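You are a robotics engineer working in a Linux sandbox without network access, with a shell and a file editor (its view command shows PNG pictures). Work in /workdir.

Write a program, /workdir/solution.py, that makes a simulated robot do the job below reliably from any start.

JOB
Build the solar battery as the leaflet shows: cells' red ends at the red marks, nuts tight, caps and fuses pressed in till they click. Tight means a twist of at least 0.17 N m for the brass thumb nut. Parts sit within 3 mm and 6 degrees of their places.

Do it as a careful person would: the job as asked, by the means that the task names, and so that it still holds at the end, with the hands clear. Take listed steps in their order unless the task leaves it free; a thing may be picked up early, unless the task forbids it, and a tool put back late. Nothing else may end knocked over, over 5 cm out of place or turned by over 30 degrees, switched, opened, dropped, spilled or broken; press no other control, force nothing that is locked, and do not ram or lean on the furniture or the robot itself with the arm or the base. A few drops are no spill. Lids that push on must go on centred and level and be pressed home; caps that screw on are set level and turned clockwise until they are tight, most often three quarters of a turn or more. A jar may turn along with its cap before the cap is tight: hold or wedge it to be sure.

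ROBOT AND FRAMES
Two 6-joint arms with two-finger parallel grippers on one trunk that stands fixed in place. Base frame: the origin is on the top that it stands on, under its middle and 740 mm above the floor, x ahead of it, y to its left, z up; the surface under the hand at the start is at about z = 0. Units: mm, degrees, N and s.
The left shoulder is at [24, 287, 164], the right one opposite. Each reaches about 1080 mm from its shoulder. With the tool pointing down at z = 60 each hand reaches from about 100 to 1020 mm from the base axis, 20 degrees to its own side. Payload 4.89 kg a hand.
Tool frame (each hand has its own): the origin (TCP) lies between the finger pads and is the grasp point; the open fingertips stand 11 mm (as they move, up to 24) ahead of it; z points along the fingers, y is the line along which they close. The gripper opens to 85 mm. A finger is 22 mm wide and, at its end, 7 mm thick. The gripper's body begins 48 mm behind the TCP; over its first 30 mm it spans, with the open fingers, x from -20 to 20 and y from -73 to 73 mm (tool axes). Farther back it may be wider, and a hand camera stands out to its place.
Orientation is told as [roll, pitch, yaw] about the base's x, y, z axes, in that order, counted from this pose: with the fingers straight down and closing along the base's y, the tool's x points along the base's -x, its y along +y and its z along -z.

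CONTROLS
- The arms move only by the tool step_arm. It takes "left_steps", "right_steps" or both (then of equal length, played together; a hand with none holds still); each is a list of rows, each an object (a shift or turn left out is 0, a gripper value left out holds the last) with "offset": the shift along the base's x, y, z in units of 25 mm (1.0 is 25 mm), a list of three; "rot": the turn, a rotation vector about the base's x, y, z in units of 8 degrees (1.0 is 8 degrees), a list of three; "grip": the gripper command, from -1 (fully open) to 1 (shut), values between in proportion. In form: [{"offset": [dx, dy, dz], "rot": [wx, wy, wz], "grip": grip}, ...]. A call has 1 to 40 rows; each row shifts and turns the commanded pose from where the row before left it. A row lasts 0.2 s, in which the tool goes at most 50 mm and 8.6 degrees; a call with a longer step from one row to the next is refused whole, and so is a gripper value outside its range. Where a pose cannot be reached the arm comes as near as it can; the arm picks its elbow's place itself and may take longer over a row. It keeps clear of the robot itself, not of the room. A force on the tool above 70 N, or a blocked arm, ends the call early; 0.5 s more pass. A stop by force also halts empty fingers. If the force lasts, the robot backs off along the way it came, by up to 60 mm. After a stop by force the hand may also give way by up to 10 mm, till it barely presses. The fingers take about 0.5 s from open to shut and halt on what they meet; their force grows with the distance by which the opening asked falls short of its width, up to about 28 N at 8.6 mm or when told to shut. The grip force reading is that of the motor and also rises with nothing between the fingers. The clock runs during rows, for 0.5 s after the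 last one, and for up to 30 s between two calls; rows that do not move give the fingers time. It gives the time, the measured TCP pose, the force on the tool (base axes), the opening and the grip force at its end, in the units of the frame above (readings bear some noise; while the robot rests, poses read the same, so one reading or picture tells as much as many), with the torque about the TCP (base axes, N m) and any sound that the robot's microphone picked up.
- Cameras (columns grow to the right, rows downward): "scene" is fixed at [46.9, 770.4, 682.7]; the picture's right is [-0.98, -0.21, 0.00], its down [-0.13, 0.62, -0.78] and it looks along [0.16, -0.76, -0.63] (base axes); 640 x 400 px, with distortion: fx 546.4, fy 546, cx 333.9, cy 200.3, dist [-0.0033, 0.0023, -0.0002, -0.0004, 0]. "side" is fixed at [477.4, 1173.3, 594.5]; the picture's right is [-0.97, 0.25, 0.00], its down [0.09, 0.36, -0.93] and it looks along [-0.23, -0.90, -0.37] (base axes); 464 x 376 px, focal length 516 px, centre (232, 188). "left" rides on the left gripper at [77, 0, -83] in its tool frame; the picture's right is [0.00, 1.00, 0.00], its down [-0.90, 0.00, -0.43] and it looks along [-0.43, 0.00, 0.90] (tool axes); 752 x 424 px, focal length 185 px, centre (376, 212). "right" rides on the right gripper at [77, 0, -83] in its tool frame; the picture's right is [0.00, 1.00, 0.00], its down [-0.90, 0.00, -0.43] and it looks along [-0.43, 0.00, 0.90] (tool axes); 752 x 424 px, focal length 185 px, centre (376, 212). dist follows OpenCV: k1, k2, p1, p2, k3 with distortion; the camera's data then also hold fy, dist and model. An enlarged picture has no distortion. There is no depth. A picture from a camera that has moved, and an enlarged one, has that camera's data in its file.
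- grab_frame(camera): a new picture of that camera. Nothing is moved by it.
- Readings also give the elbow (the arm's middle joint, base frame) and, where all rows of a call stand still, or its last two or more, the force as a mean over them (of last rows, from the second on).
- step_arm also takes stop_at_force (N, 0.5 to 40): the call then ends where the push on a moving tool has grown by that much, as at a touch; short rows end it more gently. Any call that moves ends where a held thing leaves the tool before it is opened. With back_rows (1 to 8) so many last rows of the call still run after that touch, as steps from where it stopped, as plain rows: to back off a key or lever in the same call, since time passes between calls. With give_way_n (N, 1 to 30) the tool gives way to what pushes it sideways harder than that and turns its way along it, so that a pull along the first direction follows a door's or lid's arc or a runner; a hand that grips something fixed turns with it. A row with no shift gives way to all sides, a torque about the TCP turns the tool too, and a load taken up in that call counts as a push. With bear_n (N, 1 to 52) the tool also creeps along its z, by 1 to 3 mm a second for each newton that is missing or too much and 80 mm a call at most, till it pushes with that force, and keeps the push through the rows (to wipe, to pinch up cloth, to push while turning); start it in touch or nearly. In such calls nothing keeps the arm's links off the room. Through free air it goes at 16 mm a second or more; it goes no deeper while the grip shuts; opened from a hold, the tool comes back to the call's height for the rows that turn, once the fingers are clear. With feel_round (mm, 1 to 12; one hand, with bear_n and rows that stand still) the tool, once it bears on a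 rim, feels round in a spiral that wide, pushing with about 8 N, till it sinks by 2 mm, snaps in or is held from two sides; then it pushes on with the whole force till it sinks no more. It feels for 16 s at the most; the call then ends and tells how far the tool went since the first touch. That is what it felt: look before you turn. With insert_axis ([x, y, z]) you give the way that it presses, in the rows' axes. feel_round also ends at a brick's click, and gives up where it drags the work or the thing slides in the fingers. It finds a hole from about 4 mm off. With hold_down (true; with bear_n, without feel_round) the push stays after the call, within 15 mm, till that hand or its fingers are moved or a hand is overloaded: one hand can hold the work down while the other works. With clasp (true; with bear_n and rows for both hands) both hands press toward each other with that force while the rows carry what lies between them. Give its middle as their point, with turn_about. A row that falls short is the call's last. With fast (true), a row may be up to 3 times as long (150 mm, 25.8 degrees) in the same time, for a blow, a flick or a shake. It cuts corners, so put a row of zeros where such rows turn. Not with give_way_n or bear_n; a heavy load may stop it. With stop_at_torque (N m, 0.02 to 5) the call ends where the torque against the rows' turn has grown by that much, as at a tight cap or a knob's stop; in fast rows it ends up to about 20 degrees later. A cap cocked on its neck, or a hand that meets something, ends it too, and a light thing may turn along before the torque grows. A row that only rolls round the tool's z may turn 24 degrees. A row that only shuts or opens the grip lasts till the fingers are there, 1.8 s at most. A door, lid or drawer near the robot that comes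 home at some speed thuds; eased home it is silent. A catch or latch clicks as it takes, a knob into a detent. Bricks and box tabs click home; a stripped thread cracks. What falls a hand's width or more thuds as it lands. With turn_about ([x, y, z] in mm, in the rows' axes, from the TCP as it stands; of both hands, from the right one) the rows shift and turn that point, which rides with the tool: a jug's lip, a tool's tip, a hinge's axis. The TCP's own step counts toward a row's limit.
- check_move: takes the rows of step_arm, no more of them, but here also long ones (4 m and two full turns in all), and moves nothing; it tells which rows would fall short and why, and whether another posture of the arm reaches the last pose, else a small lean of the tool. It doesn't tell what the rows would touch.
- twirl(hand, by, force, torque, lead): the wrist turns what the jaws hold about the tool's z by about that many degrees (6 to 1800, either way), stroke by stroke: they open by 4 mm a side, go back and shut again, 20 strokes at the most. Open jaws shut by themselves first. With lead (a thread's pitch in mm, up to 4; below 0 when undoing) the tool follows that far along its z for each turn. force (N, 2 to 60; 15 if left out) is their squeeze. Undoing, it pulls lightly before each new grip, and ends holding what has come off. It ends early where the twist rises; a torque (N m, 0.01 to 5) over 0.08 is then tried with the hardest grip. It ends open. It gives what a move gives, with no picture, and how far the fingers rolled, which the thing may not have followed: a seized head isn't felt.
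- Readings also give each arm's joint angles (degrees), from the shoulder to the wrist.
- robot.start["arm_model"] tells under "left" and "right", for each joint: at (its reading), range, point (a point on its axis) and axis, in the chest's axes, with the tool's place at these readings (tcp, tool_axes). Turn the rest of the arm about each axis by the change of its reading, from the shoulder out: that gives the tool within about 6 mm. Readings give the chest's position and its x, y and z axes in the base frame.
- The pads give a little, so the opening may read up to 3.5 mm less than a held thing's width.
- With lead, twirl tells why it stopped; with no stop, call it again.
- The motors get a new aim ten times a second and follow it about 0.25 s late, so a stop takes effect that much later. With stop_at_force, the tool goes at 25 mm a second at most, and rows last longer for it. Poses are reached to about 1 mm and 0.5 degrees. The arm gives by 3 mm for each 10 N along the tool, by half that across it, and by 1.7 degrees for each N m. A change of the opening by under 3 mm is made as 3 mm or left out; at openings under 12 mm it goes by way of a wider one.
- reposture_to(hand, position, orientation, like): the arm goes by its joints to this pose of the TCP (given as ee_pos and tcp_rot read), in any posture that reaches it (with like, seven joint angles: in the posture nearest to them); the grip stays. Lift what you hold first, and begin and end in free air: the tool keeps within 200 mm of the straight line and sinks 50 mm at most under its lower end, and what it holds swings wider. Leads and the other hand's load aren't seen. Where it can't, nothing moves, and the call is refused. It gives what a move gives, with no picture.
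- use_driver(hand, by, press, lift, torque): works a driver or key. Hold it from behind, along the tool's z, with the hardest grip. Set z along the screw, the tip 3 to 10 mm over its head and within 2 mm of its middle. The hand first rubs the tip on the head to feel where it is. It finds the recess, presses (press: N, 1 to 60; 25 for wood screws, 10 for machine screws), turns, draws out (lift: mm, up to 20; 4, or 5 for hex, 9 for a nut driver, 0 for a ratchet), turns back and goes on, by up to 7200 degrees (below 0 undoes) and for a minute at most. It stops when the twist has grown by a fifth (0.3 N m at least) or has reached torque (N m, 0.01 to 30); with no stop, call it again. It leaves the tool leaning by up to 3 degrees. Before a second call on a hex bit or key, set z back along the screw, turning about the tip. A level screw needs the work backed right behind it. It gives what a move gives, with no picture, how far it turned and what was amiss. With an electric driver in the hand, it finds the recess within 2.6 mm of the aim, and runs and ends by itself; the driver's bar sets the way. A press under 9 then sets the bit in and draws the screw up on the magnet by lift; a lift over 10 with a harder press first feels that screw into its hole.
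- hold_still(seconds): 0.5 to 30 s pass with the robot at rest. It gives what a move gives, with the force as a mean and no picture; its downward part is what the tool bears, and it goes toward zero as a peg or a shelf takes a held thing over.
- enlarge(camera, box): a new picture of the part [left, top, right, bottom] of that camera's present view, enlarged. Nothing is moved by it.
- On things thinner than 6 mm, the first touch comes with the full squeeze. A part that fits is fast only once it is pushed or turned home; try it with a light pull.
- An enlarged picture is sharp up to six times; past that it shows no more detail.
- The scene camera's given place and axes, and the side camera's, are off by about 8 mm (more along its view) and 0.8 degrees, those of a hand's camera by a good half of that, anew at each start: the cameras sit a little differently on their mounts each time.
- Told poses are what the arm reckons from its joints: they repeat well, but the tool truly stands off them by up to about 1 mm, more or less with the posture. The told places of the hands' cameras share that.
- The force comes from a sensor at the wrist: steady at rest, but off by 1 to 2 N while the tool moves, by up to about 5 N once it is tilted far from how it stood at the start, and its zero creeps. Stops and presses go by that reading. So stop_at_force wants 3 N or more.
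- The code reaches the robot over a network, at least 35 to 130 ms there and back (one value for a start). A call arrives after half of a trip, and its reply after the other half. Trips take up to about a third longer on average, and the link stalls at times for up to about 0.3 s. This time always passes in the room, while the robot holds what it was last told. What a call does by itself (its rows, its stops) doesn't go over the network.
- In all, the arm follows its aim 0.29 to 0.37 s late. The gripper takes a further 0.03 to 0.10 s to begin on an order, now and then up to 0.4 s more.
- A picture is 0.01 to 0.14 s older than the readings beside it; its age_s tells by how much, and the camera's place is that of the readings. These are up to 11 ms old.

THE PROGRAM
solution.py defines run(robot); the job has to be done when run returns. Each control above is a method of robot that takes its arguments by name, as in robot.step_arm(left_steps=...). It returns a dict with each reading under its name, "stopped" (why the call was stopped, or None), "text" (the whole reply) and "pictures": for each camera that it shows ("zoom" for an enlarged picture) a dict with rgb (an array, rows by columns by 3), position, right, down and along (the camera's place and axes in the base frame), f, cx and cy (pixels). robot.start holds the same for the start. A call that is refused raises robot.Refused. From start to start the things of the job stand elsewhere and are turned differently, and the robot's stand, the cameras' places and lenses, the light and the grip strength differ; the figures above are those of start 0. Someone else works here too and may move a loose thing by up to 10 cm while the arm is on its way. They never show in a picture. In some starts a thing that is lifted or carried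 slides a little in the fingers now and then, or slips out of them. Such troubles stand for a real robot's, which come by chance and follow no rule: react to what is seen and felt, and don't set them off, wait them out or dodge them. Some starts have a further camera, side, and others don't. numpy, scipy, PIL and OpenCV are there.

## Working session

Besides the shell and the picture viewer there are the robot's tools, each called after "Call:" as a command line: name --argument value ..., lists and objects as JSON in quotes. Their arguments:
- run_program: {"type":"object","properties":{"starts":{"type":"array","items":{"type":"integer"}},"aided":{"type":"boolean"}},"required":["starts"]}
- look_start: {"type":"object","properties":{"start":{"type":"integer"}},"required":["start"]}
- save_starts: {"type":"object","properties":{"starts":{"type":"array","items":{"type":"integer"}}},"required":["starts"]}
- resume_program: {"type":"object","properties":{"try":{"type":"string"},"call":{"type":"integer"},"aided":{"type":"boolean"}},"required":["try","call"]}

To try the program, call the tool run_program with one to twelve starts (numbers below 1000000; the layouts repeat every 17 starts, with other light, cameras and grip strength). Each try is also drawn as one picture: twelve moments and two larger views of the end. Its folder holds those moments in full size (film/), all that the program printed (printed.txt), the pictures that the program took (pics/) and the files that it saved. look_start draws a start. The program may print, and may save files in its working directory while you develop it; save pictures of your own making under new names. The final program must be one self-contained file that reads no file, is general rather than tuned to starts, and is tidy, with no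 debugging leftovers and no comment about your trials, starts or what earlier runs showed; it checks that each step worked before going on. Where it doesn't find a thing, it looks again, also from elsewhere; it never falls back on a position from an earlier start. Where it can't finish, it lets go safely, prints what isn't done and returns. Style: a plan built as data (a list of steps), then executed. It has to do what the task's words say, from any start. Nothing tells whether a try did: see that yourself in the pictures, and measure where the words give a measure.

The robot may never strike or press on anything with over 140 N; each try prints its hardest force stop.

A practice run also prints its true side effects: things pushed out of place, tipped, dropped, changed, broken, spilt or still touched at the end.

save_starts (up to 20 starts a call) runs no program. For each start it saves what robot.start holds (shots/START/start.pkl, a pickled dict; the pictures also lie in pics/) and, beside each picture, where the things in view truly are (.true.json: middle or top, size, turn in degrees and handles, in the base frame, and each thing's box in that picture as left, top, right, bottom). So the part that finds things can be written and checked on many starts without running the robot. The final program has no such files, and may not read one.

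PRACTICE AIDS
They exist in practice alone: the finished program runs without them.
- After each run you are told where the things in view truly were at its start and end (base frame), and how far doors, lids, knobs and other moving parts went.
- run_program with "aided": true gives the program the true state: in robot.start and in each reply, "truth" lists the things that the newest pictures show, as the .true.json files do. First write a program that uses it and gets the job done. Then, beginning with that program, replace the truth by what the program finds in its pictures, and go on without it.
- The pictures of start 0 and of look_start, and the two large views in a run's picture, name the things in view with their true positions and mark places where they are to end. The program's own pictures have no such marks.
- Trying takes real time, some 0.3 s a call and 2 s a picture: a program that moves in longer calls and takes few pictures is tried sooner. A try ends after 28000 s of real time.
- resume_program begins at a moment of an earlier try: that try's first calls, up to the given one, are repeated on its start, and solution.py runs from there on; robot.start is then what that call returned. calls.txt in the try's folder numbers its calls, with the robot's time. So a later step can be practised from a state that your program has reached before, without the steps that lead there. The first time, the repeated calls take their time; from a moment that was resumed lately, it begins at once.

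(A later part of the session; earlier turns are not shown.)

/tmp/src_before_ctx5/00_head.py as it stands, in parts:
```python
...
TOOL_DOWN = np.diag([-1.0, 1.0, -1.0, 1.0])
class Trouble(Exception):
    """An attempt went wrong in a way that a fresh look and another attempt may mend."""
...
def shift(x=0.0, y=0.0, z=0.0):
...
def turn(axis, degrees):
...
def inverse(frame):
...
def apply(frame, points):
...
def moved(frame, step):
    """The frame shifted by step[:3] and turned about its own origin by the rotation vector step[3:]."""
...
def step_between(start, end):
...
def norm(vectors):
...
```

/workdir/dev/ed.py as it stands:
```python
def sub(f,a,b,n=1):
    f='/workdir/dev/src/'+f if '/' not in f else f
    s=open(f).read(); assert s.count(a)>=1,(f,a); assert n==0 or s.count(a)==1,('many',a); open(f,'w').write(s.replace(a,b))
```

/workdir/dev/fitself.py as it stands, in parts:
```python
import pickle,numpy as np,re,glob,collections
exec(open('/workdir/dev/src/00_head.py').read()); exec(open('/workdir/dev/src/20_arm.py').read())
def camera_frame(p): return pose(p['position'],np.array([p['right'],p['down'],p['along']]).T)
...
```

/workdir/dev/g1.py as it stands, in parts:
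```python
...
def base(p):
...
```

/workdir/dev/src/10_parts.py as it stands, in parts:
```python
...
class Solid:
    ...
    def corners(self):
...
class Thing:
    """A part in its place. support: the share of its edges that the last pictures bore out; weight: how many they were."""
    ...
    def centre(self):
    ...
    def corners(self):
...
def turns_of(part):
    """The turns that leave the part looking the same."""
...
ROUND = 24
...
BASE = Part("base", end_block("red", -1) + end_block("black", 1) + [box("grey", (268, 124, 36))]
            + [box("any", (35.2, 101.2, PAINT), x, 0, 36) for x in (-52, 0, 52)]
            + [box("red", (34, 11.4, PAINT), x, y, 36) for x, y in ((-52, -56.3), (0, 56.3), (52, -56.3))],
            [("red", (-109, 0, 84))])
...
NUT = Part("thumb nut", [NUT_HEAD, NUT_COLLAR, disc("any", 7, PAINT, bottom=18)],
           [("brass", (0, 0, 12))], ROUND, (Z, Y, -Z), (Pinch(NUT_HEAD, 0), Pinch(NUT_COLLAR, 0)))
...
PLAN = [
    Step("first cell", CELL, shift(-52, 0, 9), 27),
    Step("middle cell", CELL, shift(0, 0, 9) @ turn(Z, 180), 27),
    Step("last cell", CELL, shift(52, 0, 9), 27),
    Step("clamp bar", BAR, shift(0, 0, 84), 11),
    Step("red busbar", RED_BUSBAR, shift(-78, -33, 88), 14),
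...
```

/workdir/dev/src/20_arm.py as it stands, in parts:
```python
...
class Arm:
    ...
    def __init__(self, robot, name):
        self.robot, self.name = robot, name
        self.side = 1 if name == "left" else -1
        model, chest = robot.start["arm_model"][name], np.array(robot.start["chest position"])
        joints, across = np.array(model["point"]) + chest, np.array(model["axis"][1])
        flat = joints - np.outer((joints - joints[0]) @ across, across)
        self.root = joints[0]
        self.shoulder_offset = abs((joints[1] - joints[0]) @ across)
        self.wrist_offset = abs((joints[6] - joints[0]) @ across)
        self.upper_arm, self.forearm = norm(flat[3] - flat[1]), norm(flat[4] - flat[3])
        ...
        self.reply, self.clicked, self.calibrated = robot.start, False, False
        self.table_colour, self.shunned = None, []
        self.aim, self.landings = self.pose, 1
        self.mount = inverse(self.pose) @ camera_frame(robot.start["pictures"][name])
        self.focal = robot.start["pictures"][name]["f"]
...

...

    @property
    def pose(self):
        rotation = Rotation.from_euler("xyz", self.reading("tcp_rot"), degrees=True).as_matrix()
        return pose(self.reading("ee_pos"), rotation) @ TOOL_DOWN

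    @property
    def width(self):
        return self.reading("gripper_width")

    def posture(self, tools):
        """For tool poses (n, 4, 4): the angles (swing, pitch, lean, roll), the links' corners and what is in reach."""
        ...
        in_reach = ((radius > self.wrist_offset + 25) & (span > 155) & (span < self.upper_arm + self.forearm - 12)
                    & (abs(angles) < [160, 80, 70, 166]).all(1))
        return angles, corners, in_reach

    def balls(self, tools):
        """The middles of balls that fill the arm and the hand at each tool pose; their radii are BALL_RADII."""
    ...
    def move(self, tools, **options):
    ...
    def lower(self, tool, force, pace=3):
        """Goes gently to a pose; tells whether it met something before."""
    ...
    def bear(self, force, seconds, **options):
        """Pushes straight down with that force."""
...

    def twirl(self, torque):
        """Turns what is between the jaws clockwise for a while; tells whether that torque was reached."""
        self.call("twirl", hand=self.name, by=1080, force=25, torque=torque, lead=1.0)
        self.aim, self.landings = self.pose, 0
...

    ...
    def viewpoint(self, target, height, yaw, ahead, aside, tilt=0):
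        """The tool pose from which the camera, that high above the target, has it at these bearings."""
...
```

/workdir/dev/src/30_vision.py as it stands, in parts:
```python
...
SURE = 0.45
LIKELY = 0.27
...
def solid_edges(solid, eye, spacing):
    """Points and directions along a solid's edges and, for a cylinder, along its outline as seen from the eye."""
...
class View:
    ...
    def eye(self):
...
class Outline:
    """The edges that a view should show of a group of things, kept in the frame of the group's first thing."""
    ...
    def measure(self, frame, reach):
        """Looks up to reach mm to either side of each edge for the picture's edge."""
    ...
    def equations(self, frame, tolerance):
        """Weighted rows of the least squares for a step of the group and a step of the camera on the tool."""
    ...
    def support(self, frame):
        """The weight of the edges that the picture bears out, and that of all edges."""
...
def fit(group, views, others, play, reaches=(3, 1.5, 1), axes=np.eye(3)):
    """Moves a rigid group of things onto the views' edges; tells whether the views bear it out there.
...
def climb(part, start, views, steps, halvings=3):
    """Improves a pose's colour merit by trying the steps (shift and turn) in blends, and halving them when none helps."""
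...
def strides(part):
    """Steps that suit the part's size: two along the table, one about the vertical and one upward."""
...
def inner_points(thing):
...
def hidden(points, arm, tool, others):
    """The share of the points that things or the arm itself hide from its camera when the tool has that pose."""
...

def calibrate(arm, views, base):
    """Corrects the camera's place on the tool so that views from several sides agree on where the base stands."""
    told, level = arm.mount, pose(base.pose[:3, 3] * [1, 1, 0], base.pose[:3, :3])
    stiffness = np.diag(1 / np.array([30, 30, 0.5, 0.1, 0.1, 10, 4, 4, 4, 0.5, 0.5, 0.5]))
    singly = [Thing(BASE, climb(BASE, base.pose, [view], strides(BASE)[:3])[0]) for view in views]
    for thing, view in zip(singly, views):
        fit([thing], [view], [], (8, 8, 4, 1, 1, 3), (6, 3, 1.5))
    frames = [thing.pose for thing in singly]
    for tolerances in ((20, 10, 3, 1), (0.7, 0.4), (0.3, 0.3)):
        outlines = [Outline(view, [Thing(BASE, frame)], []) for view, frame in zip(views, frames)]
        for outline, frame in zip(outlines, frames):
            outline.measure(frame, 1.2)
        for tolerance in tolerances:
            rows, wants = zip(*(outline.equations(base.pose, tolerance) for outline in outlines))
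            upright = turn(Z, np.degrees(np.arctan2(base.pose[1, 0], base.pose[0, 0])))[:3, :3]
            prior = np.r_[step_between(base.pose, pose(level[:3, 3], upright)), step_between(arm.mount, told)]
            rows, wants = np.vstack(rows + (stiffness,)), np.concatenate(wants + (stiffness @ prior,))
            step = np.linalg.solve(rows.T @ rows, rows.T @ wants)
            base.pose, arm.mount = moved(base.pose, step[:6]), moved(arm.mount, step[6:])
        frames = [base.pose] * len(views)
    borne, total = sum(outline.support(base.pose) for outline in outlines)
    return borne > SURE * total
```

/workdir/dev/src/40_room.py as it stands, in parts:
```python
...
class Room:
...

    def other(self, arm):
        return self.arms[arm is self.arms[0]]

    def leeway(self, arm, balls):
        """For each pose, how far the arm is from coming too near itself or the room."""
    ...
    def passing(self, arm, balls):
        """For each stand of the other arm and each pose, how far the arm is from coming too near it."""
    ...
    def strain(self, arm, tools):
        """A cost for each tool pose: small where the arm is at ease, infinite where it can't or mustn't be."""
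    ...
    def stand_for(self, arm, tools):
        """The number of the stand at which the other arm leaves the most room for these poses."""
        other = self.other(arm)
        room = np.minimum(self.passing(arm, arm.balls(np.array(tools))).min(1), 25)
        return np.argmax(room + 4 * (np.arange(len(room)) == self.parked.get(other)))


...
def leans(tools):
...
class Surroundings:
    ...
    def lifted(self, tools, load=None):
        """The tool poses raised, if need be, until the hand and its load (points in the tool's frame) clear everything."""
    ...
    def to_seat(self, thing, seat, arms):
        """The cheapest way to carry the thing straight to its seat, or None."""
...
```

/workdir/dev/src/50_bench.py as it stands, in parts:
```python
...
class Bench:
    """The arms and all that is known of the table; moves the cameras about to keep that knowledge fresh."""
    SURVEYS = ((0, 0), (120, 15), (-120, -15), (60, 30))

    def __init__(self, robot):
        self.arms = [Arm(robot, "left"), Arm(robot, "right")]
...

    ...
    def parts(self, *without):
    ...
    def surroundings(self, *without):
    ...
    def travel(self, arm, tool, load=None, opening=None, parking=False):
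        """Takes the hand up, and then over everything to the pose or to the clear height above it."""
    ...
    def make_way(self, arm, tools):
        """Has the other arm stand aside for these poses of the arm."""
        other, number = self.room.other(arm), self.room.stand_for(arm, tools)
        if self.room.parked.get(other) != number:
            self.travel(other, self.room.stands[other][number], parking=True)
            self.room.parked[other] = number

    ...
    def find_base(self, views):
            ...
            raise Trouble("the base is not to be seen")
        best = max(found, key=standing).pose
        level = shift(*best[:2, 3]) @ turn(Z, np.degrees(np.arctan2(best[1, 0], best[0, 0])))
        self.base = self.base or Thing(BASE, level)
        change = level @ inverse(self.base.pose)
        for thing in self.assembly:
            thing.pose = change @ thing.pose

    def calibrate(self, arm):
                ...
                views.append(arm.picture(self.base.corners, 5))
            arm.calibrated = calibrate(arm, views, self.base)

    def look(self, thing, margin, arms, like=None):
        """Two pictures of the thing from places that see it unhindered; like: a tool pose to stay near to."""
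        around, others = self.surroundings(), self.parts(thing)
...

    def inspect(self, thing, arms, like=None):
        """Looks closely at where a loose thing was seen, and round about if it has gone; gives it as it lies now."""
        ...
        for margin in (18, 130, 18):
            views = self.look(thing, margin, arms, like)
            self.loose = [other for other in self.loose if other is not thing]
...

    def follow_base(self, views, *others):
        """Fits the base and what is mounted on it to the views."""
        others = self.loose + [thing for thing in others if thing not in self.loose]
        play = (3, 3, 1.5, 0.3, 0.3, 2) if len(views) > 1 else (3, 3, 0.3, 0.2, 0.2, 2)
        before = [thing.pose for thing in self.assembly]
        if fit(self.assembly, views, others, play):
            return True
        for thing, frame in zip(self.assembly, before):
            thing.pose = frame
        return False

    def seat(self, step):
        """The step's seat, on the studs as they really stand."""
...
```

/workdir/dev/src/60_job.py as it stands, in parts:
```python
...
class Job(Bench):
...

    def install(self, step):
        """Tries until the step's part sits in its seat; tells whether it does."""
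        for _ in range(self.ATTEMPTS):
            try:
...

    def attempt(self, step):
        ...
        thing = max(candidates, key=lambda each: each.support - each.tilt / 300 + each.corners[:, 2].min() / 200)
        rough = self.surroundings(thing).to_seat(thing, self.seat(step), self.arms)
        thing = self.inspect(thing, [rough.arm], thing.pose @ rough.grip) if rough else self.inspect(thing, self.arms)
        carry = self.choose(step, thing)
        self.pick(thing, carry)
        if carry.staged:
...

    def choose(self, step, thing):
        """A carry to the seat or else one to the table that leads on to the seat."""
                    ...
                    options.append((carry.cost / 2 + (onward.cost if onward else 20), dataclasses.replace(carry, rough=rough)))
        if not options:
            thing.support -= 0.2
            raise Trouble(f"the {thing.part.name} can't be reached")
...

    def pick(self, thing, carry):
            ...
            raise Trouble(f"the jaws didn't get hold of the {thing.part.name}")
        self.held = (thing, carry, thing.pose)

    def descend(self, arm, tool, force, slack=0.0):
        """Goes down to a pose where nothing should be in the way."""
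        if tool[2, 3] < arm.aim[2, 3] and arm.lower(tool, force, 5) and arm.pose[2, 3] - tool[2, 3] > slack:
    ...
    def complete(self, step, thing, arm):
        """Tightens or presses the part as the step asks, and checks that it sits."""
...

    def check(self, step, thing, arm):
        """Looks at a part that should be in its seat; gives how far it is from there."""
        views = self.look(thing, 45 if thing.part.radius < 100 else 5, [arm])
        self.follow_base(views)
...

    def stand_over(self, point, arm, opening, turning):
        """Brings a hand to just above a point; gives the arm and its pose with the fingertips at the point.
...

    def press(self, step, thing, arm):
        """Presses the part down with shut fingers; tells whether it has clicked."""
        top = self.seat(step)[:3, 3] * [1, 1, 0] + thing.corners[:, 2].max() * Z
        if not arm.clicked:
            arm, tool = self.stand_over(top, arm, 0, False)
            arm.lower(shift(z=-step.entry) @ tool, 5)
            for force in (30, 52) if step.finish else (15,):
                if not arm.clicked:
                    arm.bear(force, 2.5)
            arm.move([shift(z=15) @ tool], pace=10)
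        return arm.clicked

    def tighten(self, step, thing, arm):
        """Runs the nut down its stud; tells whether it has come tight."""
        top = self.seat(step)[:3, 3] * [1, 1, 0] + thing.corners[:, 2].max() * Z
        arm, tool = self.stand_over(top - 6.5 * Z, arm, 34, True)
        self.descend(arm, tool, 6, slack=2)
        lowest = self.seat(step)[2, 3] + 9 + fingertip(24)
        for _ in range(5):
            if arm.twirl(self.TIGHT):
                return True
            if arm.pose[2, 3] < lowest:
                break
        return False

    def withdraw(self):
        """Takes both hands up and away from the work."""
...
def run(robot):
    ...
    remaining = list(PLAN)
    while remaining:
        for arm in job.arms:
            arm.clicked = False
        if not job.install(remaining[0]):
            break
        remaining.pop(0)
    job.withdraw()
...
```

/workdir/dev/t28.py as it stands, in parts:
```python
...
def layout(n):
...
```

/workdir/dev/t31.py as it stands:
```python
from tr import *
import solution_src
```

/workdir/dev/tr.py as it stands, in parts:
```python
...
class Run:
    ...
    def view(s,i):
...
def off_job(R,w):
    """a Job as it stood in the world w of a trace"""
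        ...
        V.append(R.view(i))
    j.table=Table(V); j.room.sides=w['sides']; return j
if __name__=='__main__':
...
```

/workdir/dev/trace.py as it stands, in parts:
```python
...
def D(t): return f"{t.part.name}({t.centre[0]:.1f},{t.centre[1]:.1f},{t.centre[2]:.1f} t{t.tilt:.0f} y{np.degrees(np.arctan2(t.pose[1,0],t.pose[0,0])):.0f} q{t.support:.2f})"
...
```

```bash
cd /workdir/dev; rm t31.py; python3 - <<'E'
from ed import sub
# calibration: every view has to agree
s=open('src/30_vision.py').read()
i=s.index('def calibrate(')
s=s[:i]+'''def calibrate(arm, views, base):
    """Corrects the camera's place on the tool so that views from several sides agree on where the base stands.

    Tells whether they do.
    """
    told, level = arm.mount, base.pose
    stiffness = np.diag(1 / np.array([30, 30, 0.5, 0.1, 0.1, 10, 4, 4, 4, 0.5, 0.5, 0.5]))
    singly = [Thing(BASE, climb(BASE, base.pose, [view], strides(BASE)[:3])[0]) for view in views]
    if not all(fit([thing], [view], [], (8, 8, 4, 1, 1, 3), (6, 3, 1.5)) for thing, view in zip(singly, views)):
        return False
    if np.ptp([thing.centre[:2] for thing in singly], axis=0).max() > 20:
        return False
    frames = [thing.pose for thing in singly]
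    for tolerances in ((20, 10, 3, 1), (0.7, 0.4), (0.3, 0.3)):
        outlines = [Outline(view, [Thing(BASE, frame)], []) for view, frame in zip(views, frames)]
        for outline, frame in zip(outlines, frames):
            outline.measure(frame, 1.2)
        for tolerance in tolerances:
            rows, wants = zip(*(outline.equations(base.pose, tolerance) for outline in outlines))
            prior = np.r_[step_between(base.pose, level), step_between(arm.mount, told)]
            rows, wants = np.vstack(rows + (stiffness,)), np.concatenate(wants + (stiffness @ prior,))
            step = np.linalg.solve(rows.T @ rows, rows.T @ wants)
            base.pose, arm.mount = moved(base.pose, step[:6]), moved(arm.mount, step[6:])
        frames = [base.pose] * len(views)
    if all(np.divide(*outline.support(base.pose)) > 0.55 for outline in outlines):
        return True
    base.pose, arm.mount = level, told
    return False
'''
open('src/30_vision.py','w').write(s)
sub('50_bench.py','''        best = max(found, key=standing).pose
        level = shift(*best[:2, 3]) @ turn(Z, np.degrees(np.arctan2(best[1, 0], best[0, 0])))
        self.base = self.base or Thing(BASE, level)
        change = level @ inverse(self.base.pose)
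        for thing in self.assembly:
            thing.pose = change @ thing.pose
''','''        self.base = self.base or Thing(BASE, np.eye(4))
        self.place_base(max(found, key=standing).pose)

    def place_base(self, frame):
        """Takes the base, with what is mounted on it, to stand level on the table where a fit has put its top."""
        level = shift(*apply(frame, 84 * Z)[:2]) @ turn(Z, np.degrees(np.arctan2(frame[1, 0], frame[0, 0])))
        change = level @ inverse(self.base.pose)
        for thing in self.assembly:
            thing.pose = change @ thing.pose
        self.room.mind(self.assembly)
''')
sub('50_bench.py','''            arm.calibrated = calibrate(arm, views, self.base)
''','''            arm.calibrated = calibrate(arm, views, self.base)
            if not arm.calibrated:
                raise Trouble("the base has been moved")
''')
sub('50_bench.py','''        play = (3, 3, 1.5, 0.3, 0.3, 2) if len(views) > 1 else (3, 3, 0.3, 0.2, 0.2, 2)
        before = [thing.pose for thing in self.assembly]
        if fit(self.assembly, views, others, play):
            return True
        for thing, frame in zip(self.assembly, before):
            thing.pose = frame
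        return False
''','''        before = self.base.pose
        self.place_base(before)
        found = fit(self.assembly, views, others, (3, 3, 0.4, 0.1, 0.1, 2))
        if not found:
            self.place_base(before)
        return found
''')
# look: more viewpoints, either arm
s=open('src/50_bench.py').read()
i=s.index('    def look('); k=s.index('        if not options:\n            raise Trouble(f"no camera')
s=s[:i]+'''    def look(self, thing, margin, handy=None, like=None):
        """Two pictures of the thing from places that see it unhindered.

        handy: the arm that had best take them. like: a tool pose to stay near to.
        """
        around, others = self.surroundings(), self.parts(thing)
        height = max(240 - thing.centre[2], 150, 1.7 * thing.part.radius, 1.9 * margin)
        options = []
        for arm, bearings in itertools.product(self.arms, self.BEARINGS):
            extra = 3 * (handy not in (arm, None)) + bearings[0][0] / 15
            if any(option[0] < extra + 1.5 for option in options):
                continue
            for yaw, tilt in itertools.product(range(0, 360, 30), (0, 20, -20)):
                tools = around.lifted(np.array([arm.viewpoint(thing.centre, height, yaw, *each, tilt) for each in bearings]))
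                cost = self.room.strain(arm, tools).sum() + abs(tilt) / 30 + (tools[:, 2, 3].mean() - thing.centre[2]) / 100
                if np.isfinite(cost):
                    rolls = arm.posture(np.array([tools[1], arm.aim if like is None else like]))[0][:, 3]
                    cost += np.ptp(rolls) / 200 + 4 * sum(hidden(inner_points(thing), arm, tool, others) for tool in tools)
                    options.append((cost + extra, arm, tools))
'''+s[k:]
open('src/50_bench.py','w').write(s)
sub('50_bench.py','''    SURVEYS = ((0, 0), (120, 15), (-120, -15), (60, 30))
''','''    SURVEYS = ((0, 0), (120, 15), (-120, -15), (60, 30))
    BEARINGS = (((-5, -12), (22, 12)), ((25, -15), (42, 15)))
''')
sub('50_bench.py','def inspect(self, thing, arms, like=None):','def inspect(self, thing, handy=None, like=None):')
sub('50_bench.py','views = self.look(thing, margin, arms, like)','views = self.look(thing, margin, handy, like)')
sub('60_job.py','self.inspect(thing, [rough.arm], thing.pose @ rough.grip) if rough else self.inspect(thing, self.arms)','self.inspect(thing, rough.arm, thing.pose @ rough.grip) if rough else self.inspect(thing)')
sub('60_job.py','45 if thing.part.radius < 100 else 5, [arm])','45 if thing.part.radius < 100 else 5, arm)')
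sub('60_job.py','''        rough = self.surroundings(thing).to_seat(thing, self.seat(step), self.arms)
''','''        self.room.mind(self.assembly + [Thing(step.part, self.seat(step))])
        rough = self.surroundings(thing).to_seat(thing, self.seat(step), self.arms)
''')
E
grep -n "stands\|parked" src/*.py
```

```text
src/30_vision.py:525:    """Corrects the camera's place on the tool so that views from several sides agree on where the base stands.
src/40_room.py:80:    """Where the arms may go: clear of themselves, the walls and the fixed cameras. While one works, the other stands aside."""
src/40_room.py:87:        self.stands, self.parked = {}, {}
src/40_room.py:89:            stands = np.array([shift(*arm.root[:2]) @ turn(Z, arm.side * swing) @ shift(reach, -arm.side * arm.wrist_offset, 270)
src/40_room.py:92:            self.stands[arm] = stands[np.argsort(self.leeway(arm, arm.balls(stands)) < 5, kind="stable")[:3]]
src/40_room.py:93:            self.stands[arm] = self.stands[arm][np.r_[True, self.leeway(arm, arm.balls(self.stands[arm][1:])) >= 5]]
src/40_room.py:110:        return np.array([gaps(balls, stand, OUTER) - 28 for stand in other.balls(self.stands[other])])
src/40_room.py:137:        return np.argmax(room + 4 * (np.arange(len(room)) == self.parked.get(other)))
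src/50_bench.py:38:        self.room.parked.pop(arm, None)
src/50_bench.py:44:        if self.room.parked.get(other) != number:
src/50_bench.py:45:            self.travel(other, self.room.stands[other][number], parking=True)
src/50_bench.py:46:            self.room.parked[other] = number
src/50_bench.py:83:        """Finds the base, with what is mounted on it, wherever it stands in the views."""
src/60_job.py:258:            if arm not in self.room.parked:
src/60_job.py:260:                    self.travel(arm, self.room.stands[arm][0], parking=True)
```

```bash
cd /workdir/dev; python3 - <<'E'
from ed import sub
s=open('src/40_room.py').read()
i=s.index('        self.stands, self.parked = {}, {}'); k=s.index('    def other(')
s=s[:i]+'''        self.stands, self.parked = {}, {}
        self.mind([])

    def mind(self, things):
        """Notes how far each arm may swing outward before its shoulder meets one of the things, and where it can stand aside."""
        points = np.vstack([0 * X] + [apply(thing.pose, solid_edges(solid, 999 * X, 10)[0])
                                      for thing in things for solid in thing.part.solids])
        for arm in self.arms:
            out = (points - arm.root)[:, :2] * [1, arm.side]
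            out = out[points[:, 2] > np.interp(norm(out), *self.UNDER_SHOULDER)]
            arm.most_swing = 60 + np.degrees(np.arctan2(out[:, 1], out[:, 0])).min(initial=180)
            stands = np.array([shift(*arm.root[:2]) @ turn(Z, arm.side * swing) @ shift(reach, -arm.side * arm.wrist_offset, 270)
                               @ turn(Z, -arm.side * swing / 2) @ TOOL_DOWN for swing, reach in self.STANDS])
            free = arm.posture(stands)[2] & (self.leeway(arm, arm.balls(stands)) >= 5)
            self.stands[arm] = stands[free][:3] if free.any() else stands[-1:]

'''+s[k:]
open('src/40_room.py','w').write(s)
sub('40_room.py','''the other stands aside."""

''','''the other stands aside."""
    STANDS = ((65, 380), (95, 300), (45, 330), (30, 400), (15, 400), (0, 400), (-15, 400))
    UNDER_SHOULDER = ((150, 165, 195, 225), (70, 88, 112, 999))

''')
sub('40_room.py','''        """The number of the stand at which the other arm leaves the most room for these poses."""
        other = self.other(arm)
        room = np.minimum(self.passing(arm, arm.balls(np.array(tools))).min(1), 25)
        return np.argmax(room + 4 * (np.arange(len(room)) == self.parked.get(other)))''','''        """The stand at which the other arm leaves the most room for these poses."""
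        other = self.other(arm)
        room = np.minimum(self.passing(arm, arm.balls(np.array(tools))).min(1), 25)
        return self.stands[other][np.argmax(room + [4 * other.is_at(stand) for stand in self.stands[other]])]''')
sub('40_room.py','''        self.stands, self.parked = {}, {}
''','''        self.stands = {}
''')
sub('20_arm.py','''        self.table_colour, self.shunned = None, []
''','''        self.table_colour, self.shunned, self.most_swing = None, [], 160
''')
sub('20_arm.py','''& (abs(angles) < [160, 80, 70, 166]).all(1))''','''& (abs(angles) < [160, 80, 70, 166]).all(1) & (self.side * angles[:, 0] < self.most_swing))''')
sub('20_arm.py','''    def posture(self, tools):''','''    def is_at(self, tool):
        return norm(step_between(self.aim, tool)) < 5

    def posture(self, tools):''')
sub('50_bench.py','''        self.room.parked.pop(arm, None)
''','')
sub('50_bench.py','''        other, number = self.room.other(arm), self.room.stand_for(arm, tools)
        if self.room.parked.get(other) != number:
            self.travel(other, self.room.stands[other][number], parking=True)
            self.room.parked[other] = number''','''        other, stand = self.room.other(arm), self.room.stand_for(arm, tools)
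        if not other.is_at(stand):
            self.travel(other, stand, parking=True)''')
sub('50_bench.py','''        self.room.mind(self.assembly)
''','')
sub('50_bench.py','''        self.place_base(max(found, key=standing).pose)
''','''        self.place_base(max(found, key=standing).pose)
        self.room.mind(self.assembly)
''')
sub('50_bench.py','''            if not arm.calibrated:
                raise Trouble''','''            if not arm.calibrated and self.surveys < 3:
                raise Trouble''')
sub('60_job.py','''            if arm not in self.room.parked:
''','''            if not any(arm.is_at(stand) for stand in self.room.stands[arm]):
''')
sub('tr.py'.replace('tr.py','/workdir/dev/tr.py'),"j.room.sides=w['sides']; return j","j.room.sides=w['sides']; j.room.mind(A); return j")
E
cat > t31.py <<'E'
from tr import *
from t28 import layout
j,T=layout(1)
for k in (0,18,19):
    A=[j.base]+[Thing(q.part,j.base.pose@q.seat) for q in PLAN[:k]]; j.room.mind(A); print(k,[(round(a.most_swing),j.room.stands[a][:,:2,3].round().tolist()) for a in j.arms])
# calibration on traces
for s in (101,103,107):
    R=Run(f'022_start{s}')
    for h in('right','left'):
        idx=[i for i,v in enumerate(R.V) if v['by']=='calibrate' and v['hand']==h]
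        V=[R.view(i) for i in idx]; a=V[0].arm; m=a.mount; a.mount=R.V[idx[0]]['told']; b=Thing(BASE,R.V[idx[0]]['world']['base'])
        print(s,h,calibrate(a,V,b),step_between(m,a.mount).round(2))
# look at the nut of 116
R=Run('022_start116'); j=off_job(R,R.E[-1][1])
def tv(a,t,**k): print('   ',a.name,t[:3,3].round(),leans(t).round())
j.travel=tv
for a in j.arms: a.picture=lambda *x:None
for t in j.loose:
    if t.part is NUT:
        t0=time.time(); r=j.surroundings(t).to_seat(t,j.seat(PLAN[12]),j.arms); print(D(t),r and (r.arm.name,round(r.cost,1),leans(t.pose@r.grip).round())); j.look(t,18,r and r.arm); c=j.choose(PLAN[12],t); print('  ->',c.arm.name,c.staged,c.rough,round(c.cost,1),round(time.time()-t0,1))
E
python3 t31.py
```

```text
0 [(240, [[342.0, 708.0], [168.0, 731.0], [388.0, 559.0]]), (240, [[460.0, -286.0], [412.0, -187.0]])]
18 [(240, [[342.0, 708.0], [168.0, 731.0], [388.0, 559.0]]), (240, [[460.0, -286.0], [412.0, -187.0]])]
19 [(42, [[474.0, 504.0], [481.0, 394.0], [460.0, 286.0]]), (240, [[460.0, -286.0], [412.0, -187.0]])]
101 right True [-0.01 -0.01  0.01 -0.    0.    0.01]
101 left True [ 0.01  0.04  0.07  0.   -0.   -0.  ]
103 right True [ 0.02  0.    0.06  0.   -0.    0.  ]
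103 left False [-0.08 30.   10.62 -0.18 -1.07  2.97]
107 right True [ 0.01 -0.01 -0.   -0.   -0.    0.01]
107 left True [-0.   -0.01 -0.1  -0.01  0.    0.  ]
thumb nut(167.0,415.2,9.6 t0 y-5 q0.72 w0) ('left', np.float64(5.3), np.float64(45.0))
    left [159. 263. 188.] 20.0
    left [414. 176. 188.] 20.0
  -> left False False 5.3 5.8
```

```bash
cd /workdir/dev; sed -n '/== nut 2/,/== nut 4/p' ../runs/022_start101/trace.txt | grep -B1 'twirl' | cut -c12-330; sed -n '/== nut 4/,/== nut 5/p' ../runs/022_start105/trace.txt | grep -B1 'twirl' | cut -c12-330;  sed -n '/== nut 1/,/== nut 2/p' ../runs/022_start102/trace.txt | grep -B1 'twirl' | cut -c12-330
```

```text
     r step_ 6 {'stop_at_force': 6} [296.3,-102.9,130.5] [0.1,0.,30.1] F [-0.3,-0.3,-0.1] w 33.60
     r twirl 0 {'by': 1080, 'force': 25, 'torque': 0.25, 'lead': 1.0} [296.2,-103.,127.2] [0.1,0.1,-119.5] F [-0.8,0.7,0.1] w 35.50 fingers rolled: 1050.0 strokes: 7
     r twirl 0 {'by': 1080, 'force': 25, 'torque': 0.25, 'lead': 1.0} [296.1,-102.8,123.6] [1.,0.2,-119.2] F [-0.2,0.2,-0.4] w 35.50 fingers rolled: 900.0 strokes: 6
     r twirl 0 {'by': 1080, 'force': 25, 'torque': 0.25, 'lead': 1.0} [296.8,-101.9,122.6] [-0.7,-0.3,43.4] F [0.5,0.4,-1.1] w 35.20 fingers rolled: 238.0 strokes: 4 stopped: the twist at the wrist rose to the torque asked for

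     l step_ 6 {'stop_at_force': 6} [360.7,-49.2,130.6] [0.1,-0.1,-45.2] F [0.4,-0.6,0.1] w 33.60
     l twirl 0 {'by': 1080, 'force': 25, 'torque': 0.25, 'lead': 1.0} [361.6,-49.2,127.8] [0.6,0.2,164.9] F [0.5,0.,-0.7] w 34.40 fingers rolled: 1050.0 strokes: 7
     l twirl 0 {'by': 1080, 'force': 25, 'torque': 0.25, 'lead': 1.0} [361.3,-49.3,125.9] [0.6,0.,165.] F [-0.2,-0.5,-0.6] w 34.40 fingers rolled: 900.0 strokes: 6
     l twirl 0 {'by': 1080, 'force': 25, 'torque': 0.25, 'lead': 1.0} [361.9,-49.2,125.2] [-0.6,0.4,-20.2] F [-0.4,-0.4,-0.2] w 34.40 fingers rolled: 239.0 strokes: 4 stopped: the twist at the wrist rose to the torque asked for
     l step_ 6 {'stop_at_force': 6} [334.3,-62.1,128.7] [-0.2,0.1,-44.8] F [-1.2,0.4,-0.4] w 33.90
     l twirl 0 {'by': 1080, 'force': 25, 'torque': 0.25, 'lead': 1.0} [333.9,-62.,125.3] [-0.2,0.4,165.1] F [-1.,0.5,0.] w 35.80 fingers rolled: 1050.0 strokes: 7
     l twirl 0 {'by': 1080, 'force': 25, 'torque': 0.25, 'lead': 1.0} [335.,-61.6,122.9] [0.9,0.3,165.5] F [-1.1,0.4,0.3] w 35.80 fingers rolled: 900.0 strokes: 6

     l step_ 6 {'stop_at_force': 6} [334.2,-60.9,125.8] [0.1,0.2,-179.9] F [-0.9,0.6,0.4] w 33.90
     l twirl 0 {'by': 1080, 'force': 25, 'torque': 0.25, 'lead': 1.0} [334.4,-61.3,125.2] [-0.1,-0.2,-41.4] F [-0.9,0.4,0.] w 34.60 fingers rolled: 201.0 strokes: 4 stopped: the twist at the wrist rose to the torque asked for
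     r step_ 6 {'stop_at_force': 6} [313.7,7.5,127.] [0.,0.3,45.1] F [-0.2,-0.4,0.8] w 34.40
     r twirl 0 {'by': 1080, 'force': 25, 'torque': 0.25, 'lead': 1.0} [313.5,7.3,123.9] [0.5,-0.3,-104.8] F [0.2,0.,0.8] w 34.40 fingers rolled: 1050.0 strokes: 7
     r twirl 0 {'by': 1080, 'force': 25, 'torque': 0.25, 'lead': 1.0} [315.9,8.1,124.9] [-0.3,-0.4,-104.7] F [0.,-0.4,0.5] w 34.40 fingers rolled: 900.0 strokes: 6
     r twirl 0 {'by': 1080, 'force': 25, 'torque': 0.25, 'lead': 1.0} [314.8,7.7,123.8] [-0.1,0.5,38.3] F [0.,0.,0.4] w 34.40 fingers rolled: 203.0 strokes: 4 stopped: the twist at the wrist rose to the torque asked for
```

```bash
cd /workdir/dev; for s in 101 102 105 107 109 113 116; do awk '/== nut/{if(t)printf "%d ",t; t=0} /fingers rolled/{match($0,/rolled: [0-9.]+/); t+=substr($0,RSTART+8,RLENGTH-8)} END{print t}' ../runs/022_start$s/trace.txt; done
python3 - <<'E'
from ed import sub
s=open('src/60_job.py').read()
i=s.index('    def press('); k=s.index('    def withdraw(')
s=s[:i]+'''    def press(self, step, thing, arm):
        """Presses the part down with shut fingers; tells whether it has clicked."""
        if not self.clicked:
            arm, tool = self.stand_over(self.seat(step)[:3, 3] * [1, 1, 0] + thing.corners[:, 2].max() * Z, arm, 0, False)
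            arm.lower(shift(z=-step.entry) @ tool, 5)
            for force in (30, 52) if step.finish else (15,):
                if not self.clicked:
                    arm.bear(force, 2.5)
            arm.move([shift(z=15) @ tool], pace=10)
        return self.clicked

    def tighten(self, step, thing, arm):
        """Runs the nut down its stud, with the fingertips staying above the busbar; tells whether it has come tight."""
        lowest = self.seat(step)[:3, 3] + 11.5 * Z
        spare = max(thing.corners[:, 2].max() - 6.5 - lowest[2], 0)
        arm, tool = self.stand_over(lowest, arm, 34, True)
        self.descend(arm, shift(z=spare) @ tool, 6, slack=2)
        for _ in range(4):
            if arm.twirl(self.TIGHT, lead=float(np.clip(spare / 3, 0.1, 1))):
                return True
            spare, roll = max(spare - 2.7, 0), step_between(np.eye(4), inverse(tool) @ arm.pose)[5]
            arm.move([shift(z=spare) @ tool @ turn(Z, roll)])
        return False

'''+s[k:]
open('src/60_job.py','w').write(s)
sub('20_arm.py','def twirl(self, torque):','def twirl(self, torque, lead):')
sub('20_arm.py','torque=torque, lead=1.0)','torque=torque, lead=lead)')
sub('60_job.py','''    def install(self, step):
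        """Tries until the step's part sits in its seat; tells whether it does."""
''','''    @property
    def clicked(self):
        """Whether a click has been heard since the last part was picked up."""
        return any(arm.clicked for arm in self.arms)

    def install(self, step):
        """Tries until the step's part sits in its seat; tells whether it does."""
''')
sub('60_job.py','''        for arm in job.arms:
            arm.clicked = False
        if not job.install(remaining[0]):
            break
        remaining.pop(0)''','''        remaining.pop(0)''')
sub('60_job.py','    while remaining:\n','    while remaining and job.install(remaining[0]):\n')
sub('60_job.py','''        self.held = (thing, carry, thing.pose)
''','''        self.held = (thing, carry, thing.pose)
        for each in self.arms:
            each.clicked = False
''')
sub('60_job.py','''        carry = self.choose(step, thing)
''','''        error = self.misfit(step, thing)
        if norm(error[:2]) < 2.5 and error[2] < step.let_go and norm(error[3:]) < 6:
            return self.complete(step, thing, rough.arm if rough else self.arms[0])
        carry = self.choose(step, thing)
''')
s=open('src/60_job.py').read()
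i=s.index('    def check('); k=s.index('    def stand_over(')
s=s[:i]+'''    def nearest_seat(self, step, thing):
        """The step's seat, turned as the thing is if its symmetry allows."""
        spins = self.seat(step) @ turns_of(step.part)
        return spins[np.argmax(spins[:, :3, 0] @ thing.pose[:3, 0])]

    def misfit(self, step, thing):
        """The shift and turn by which the thing is off its seat."""
        return step_between(self.nearest_seat(step, thing), thing.pose) * [1, 1, 1, 1, 1, thing.part.symmetry < ROUND]

    def check(self, step, thing, arm):
        """Looks at a part that should be in its seat; gives how far it is from there."""
        views = self.look(thing, 45 if thing.part.radius < 100 else 5, arm)
        self.follow_base(views)
        others, seat = self.parts(thing), self.nearest_seat(step, thing)
        best = Thing(thing.part, seat)
        fit([best], views, others, (0.6, 0.6, 0.4, 0.05, 0.05, 1), (2, 1.5, 1))
        raised = [Thing(thing.part, shift(z=share * step.entry) @ seat) for share in (0.3, 0.65, 1)]
        for each in raised:
            fit([each], views, others, (3, 3, 3, 4, 4, 4))
        best = max([best] + [each for each in raised if each.support > best.support + 0.1], key=standing)
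        if best.support < (LIKELY if step.finish else SURE):
            raise Trouble(f"the {thing.part.name} isn't in its seat")
        thing.pose, thing.support = best.pose, best.support
        return self.misfit(step, thing)

'''+s[k:]
open('src/60_job.py','w').write(s)
E
./mk.sh; python3 t25.py; python3 -c "print([(s,s%17) for s in range(118,140)])"
```

```text
2150 2188 2189 2160 2181 2150
2153 2141 2162 2201 2162 2152
2172 2173 2153 2151 2153 2153
2213 2188 2161 2151 2151 2160
2179 2136 2159 2195 2181 2161
2160 2160 2150 2187 2160 2173
2161 2162 2207 2181 0
green fuse green fuse(447.1,-205.4,5.3 t90 y-128 q0.53 w0) right 5.67 staged rough 15.0 15.0 42.0 58.0 [ 239. -145.    5.] 1.3s
green fuse green fuse(240.0,-140.0,4.5 t90 y172 q0.53 w0) right 6.25   45.0 45.0 28.0 44.0 [ 386. -146.   85.] 0.8s
nut 6 thumb nut(188.4,457.6,10.5 t90 y-104 q0.52 w0) left 6.56 staged  45.0 45.0 23.2 39.2 [225. -48.  12.] 1.2s
nut 6 thumb nut(220.0,-40.0,11.6 t90 y-150 q0.52 w0) right 3.61   45.0 45.0 23.2 39.2 [432.   3.  91.] 0.2s
[(118, 16), (119, 0), (120, 1), (121, 2), (122, 3), (123, 4), (124, 5), (125, 6), (126, 7), (127, 8), (128, 9), (129, 10), (130, 11), (131, 12), (132, 13), (133, 14), (134, 15), (135, 16), (136, 0), (137, 1), (138, 2), (139, 3)]
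```

```bash
cd /workdir; ls; ls dev dev/src; wc -l dev/src/*.py solution.py; cat dev/mk.sh; nproc; free -g; df -h /workdir
```

```text
__pycache__
dev
pics
runs
shots
solution.py
start0
view
dev:
ba.py
bench.py
collect.py
d12.npy
d12r.npy
dv.py
e1.py
e2.py
e3.py
e30.py
e31.py
e4.py
e5.py
ed.py
fitself.py
fs2.py
fs3.py
g1.py
g2.py
g3.py
g4.py
geo.py
ins.py
mk.sh
mont.py
o1.txt
o2.txt
scan.py
src
st.sh
surv1.py
t1.py
t10.py
t11.pkl
t11.py
t12.pkl
t12.py
t13.py
t14.py
t15.py
t16.py
t17.py
t18.py
t19.py
t2.py
t20.py
t21.py
t22.py
t23.py
t24.py
t25.py
t26.py
t27.py
t28.py
t29.py
t3.py
t30.py
t31.py
t4.py
t5.py
t6.py
t7.py
t8.py
t9.py
tr.py
trace.py
xlib.py

dev/src:
00_head.py
10_parts.py
20_arm.py
30_vision.py
40_room.py
50_bench.py
60_job.py
    70 dev/src/00_head.py
   203 dev/src/10_parts.py
   188 dev/src/20_arm.py
   551 dev/src/30_vision.py
   351 dev/src/40_room.py
   195 dev/src/50_bench.py
   285 dev/src/60_job.py
  1907 solution.py
  3750 total
#!/bin/sh
# mk.sh [N steps]: dev build with tracer
cd /workdir; cat dev/src/*.py dev/trace.py > solution.py; [ -n "$1" ] && echo "DEV_STEPS=$1" >> solution.py; python3 -m py_compile solution.py
2
               total        used        free      shared  buff/cache   available
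Mem:               3           0           3           0           0           3
Swap:              0           0           0
Filesystem      Size  Used Avail Use% Mounted on
/dev/vda        252G  3.1G   79G   4% /
```

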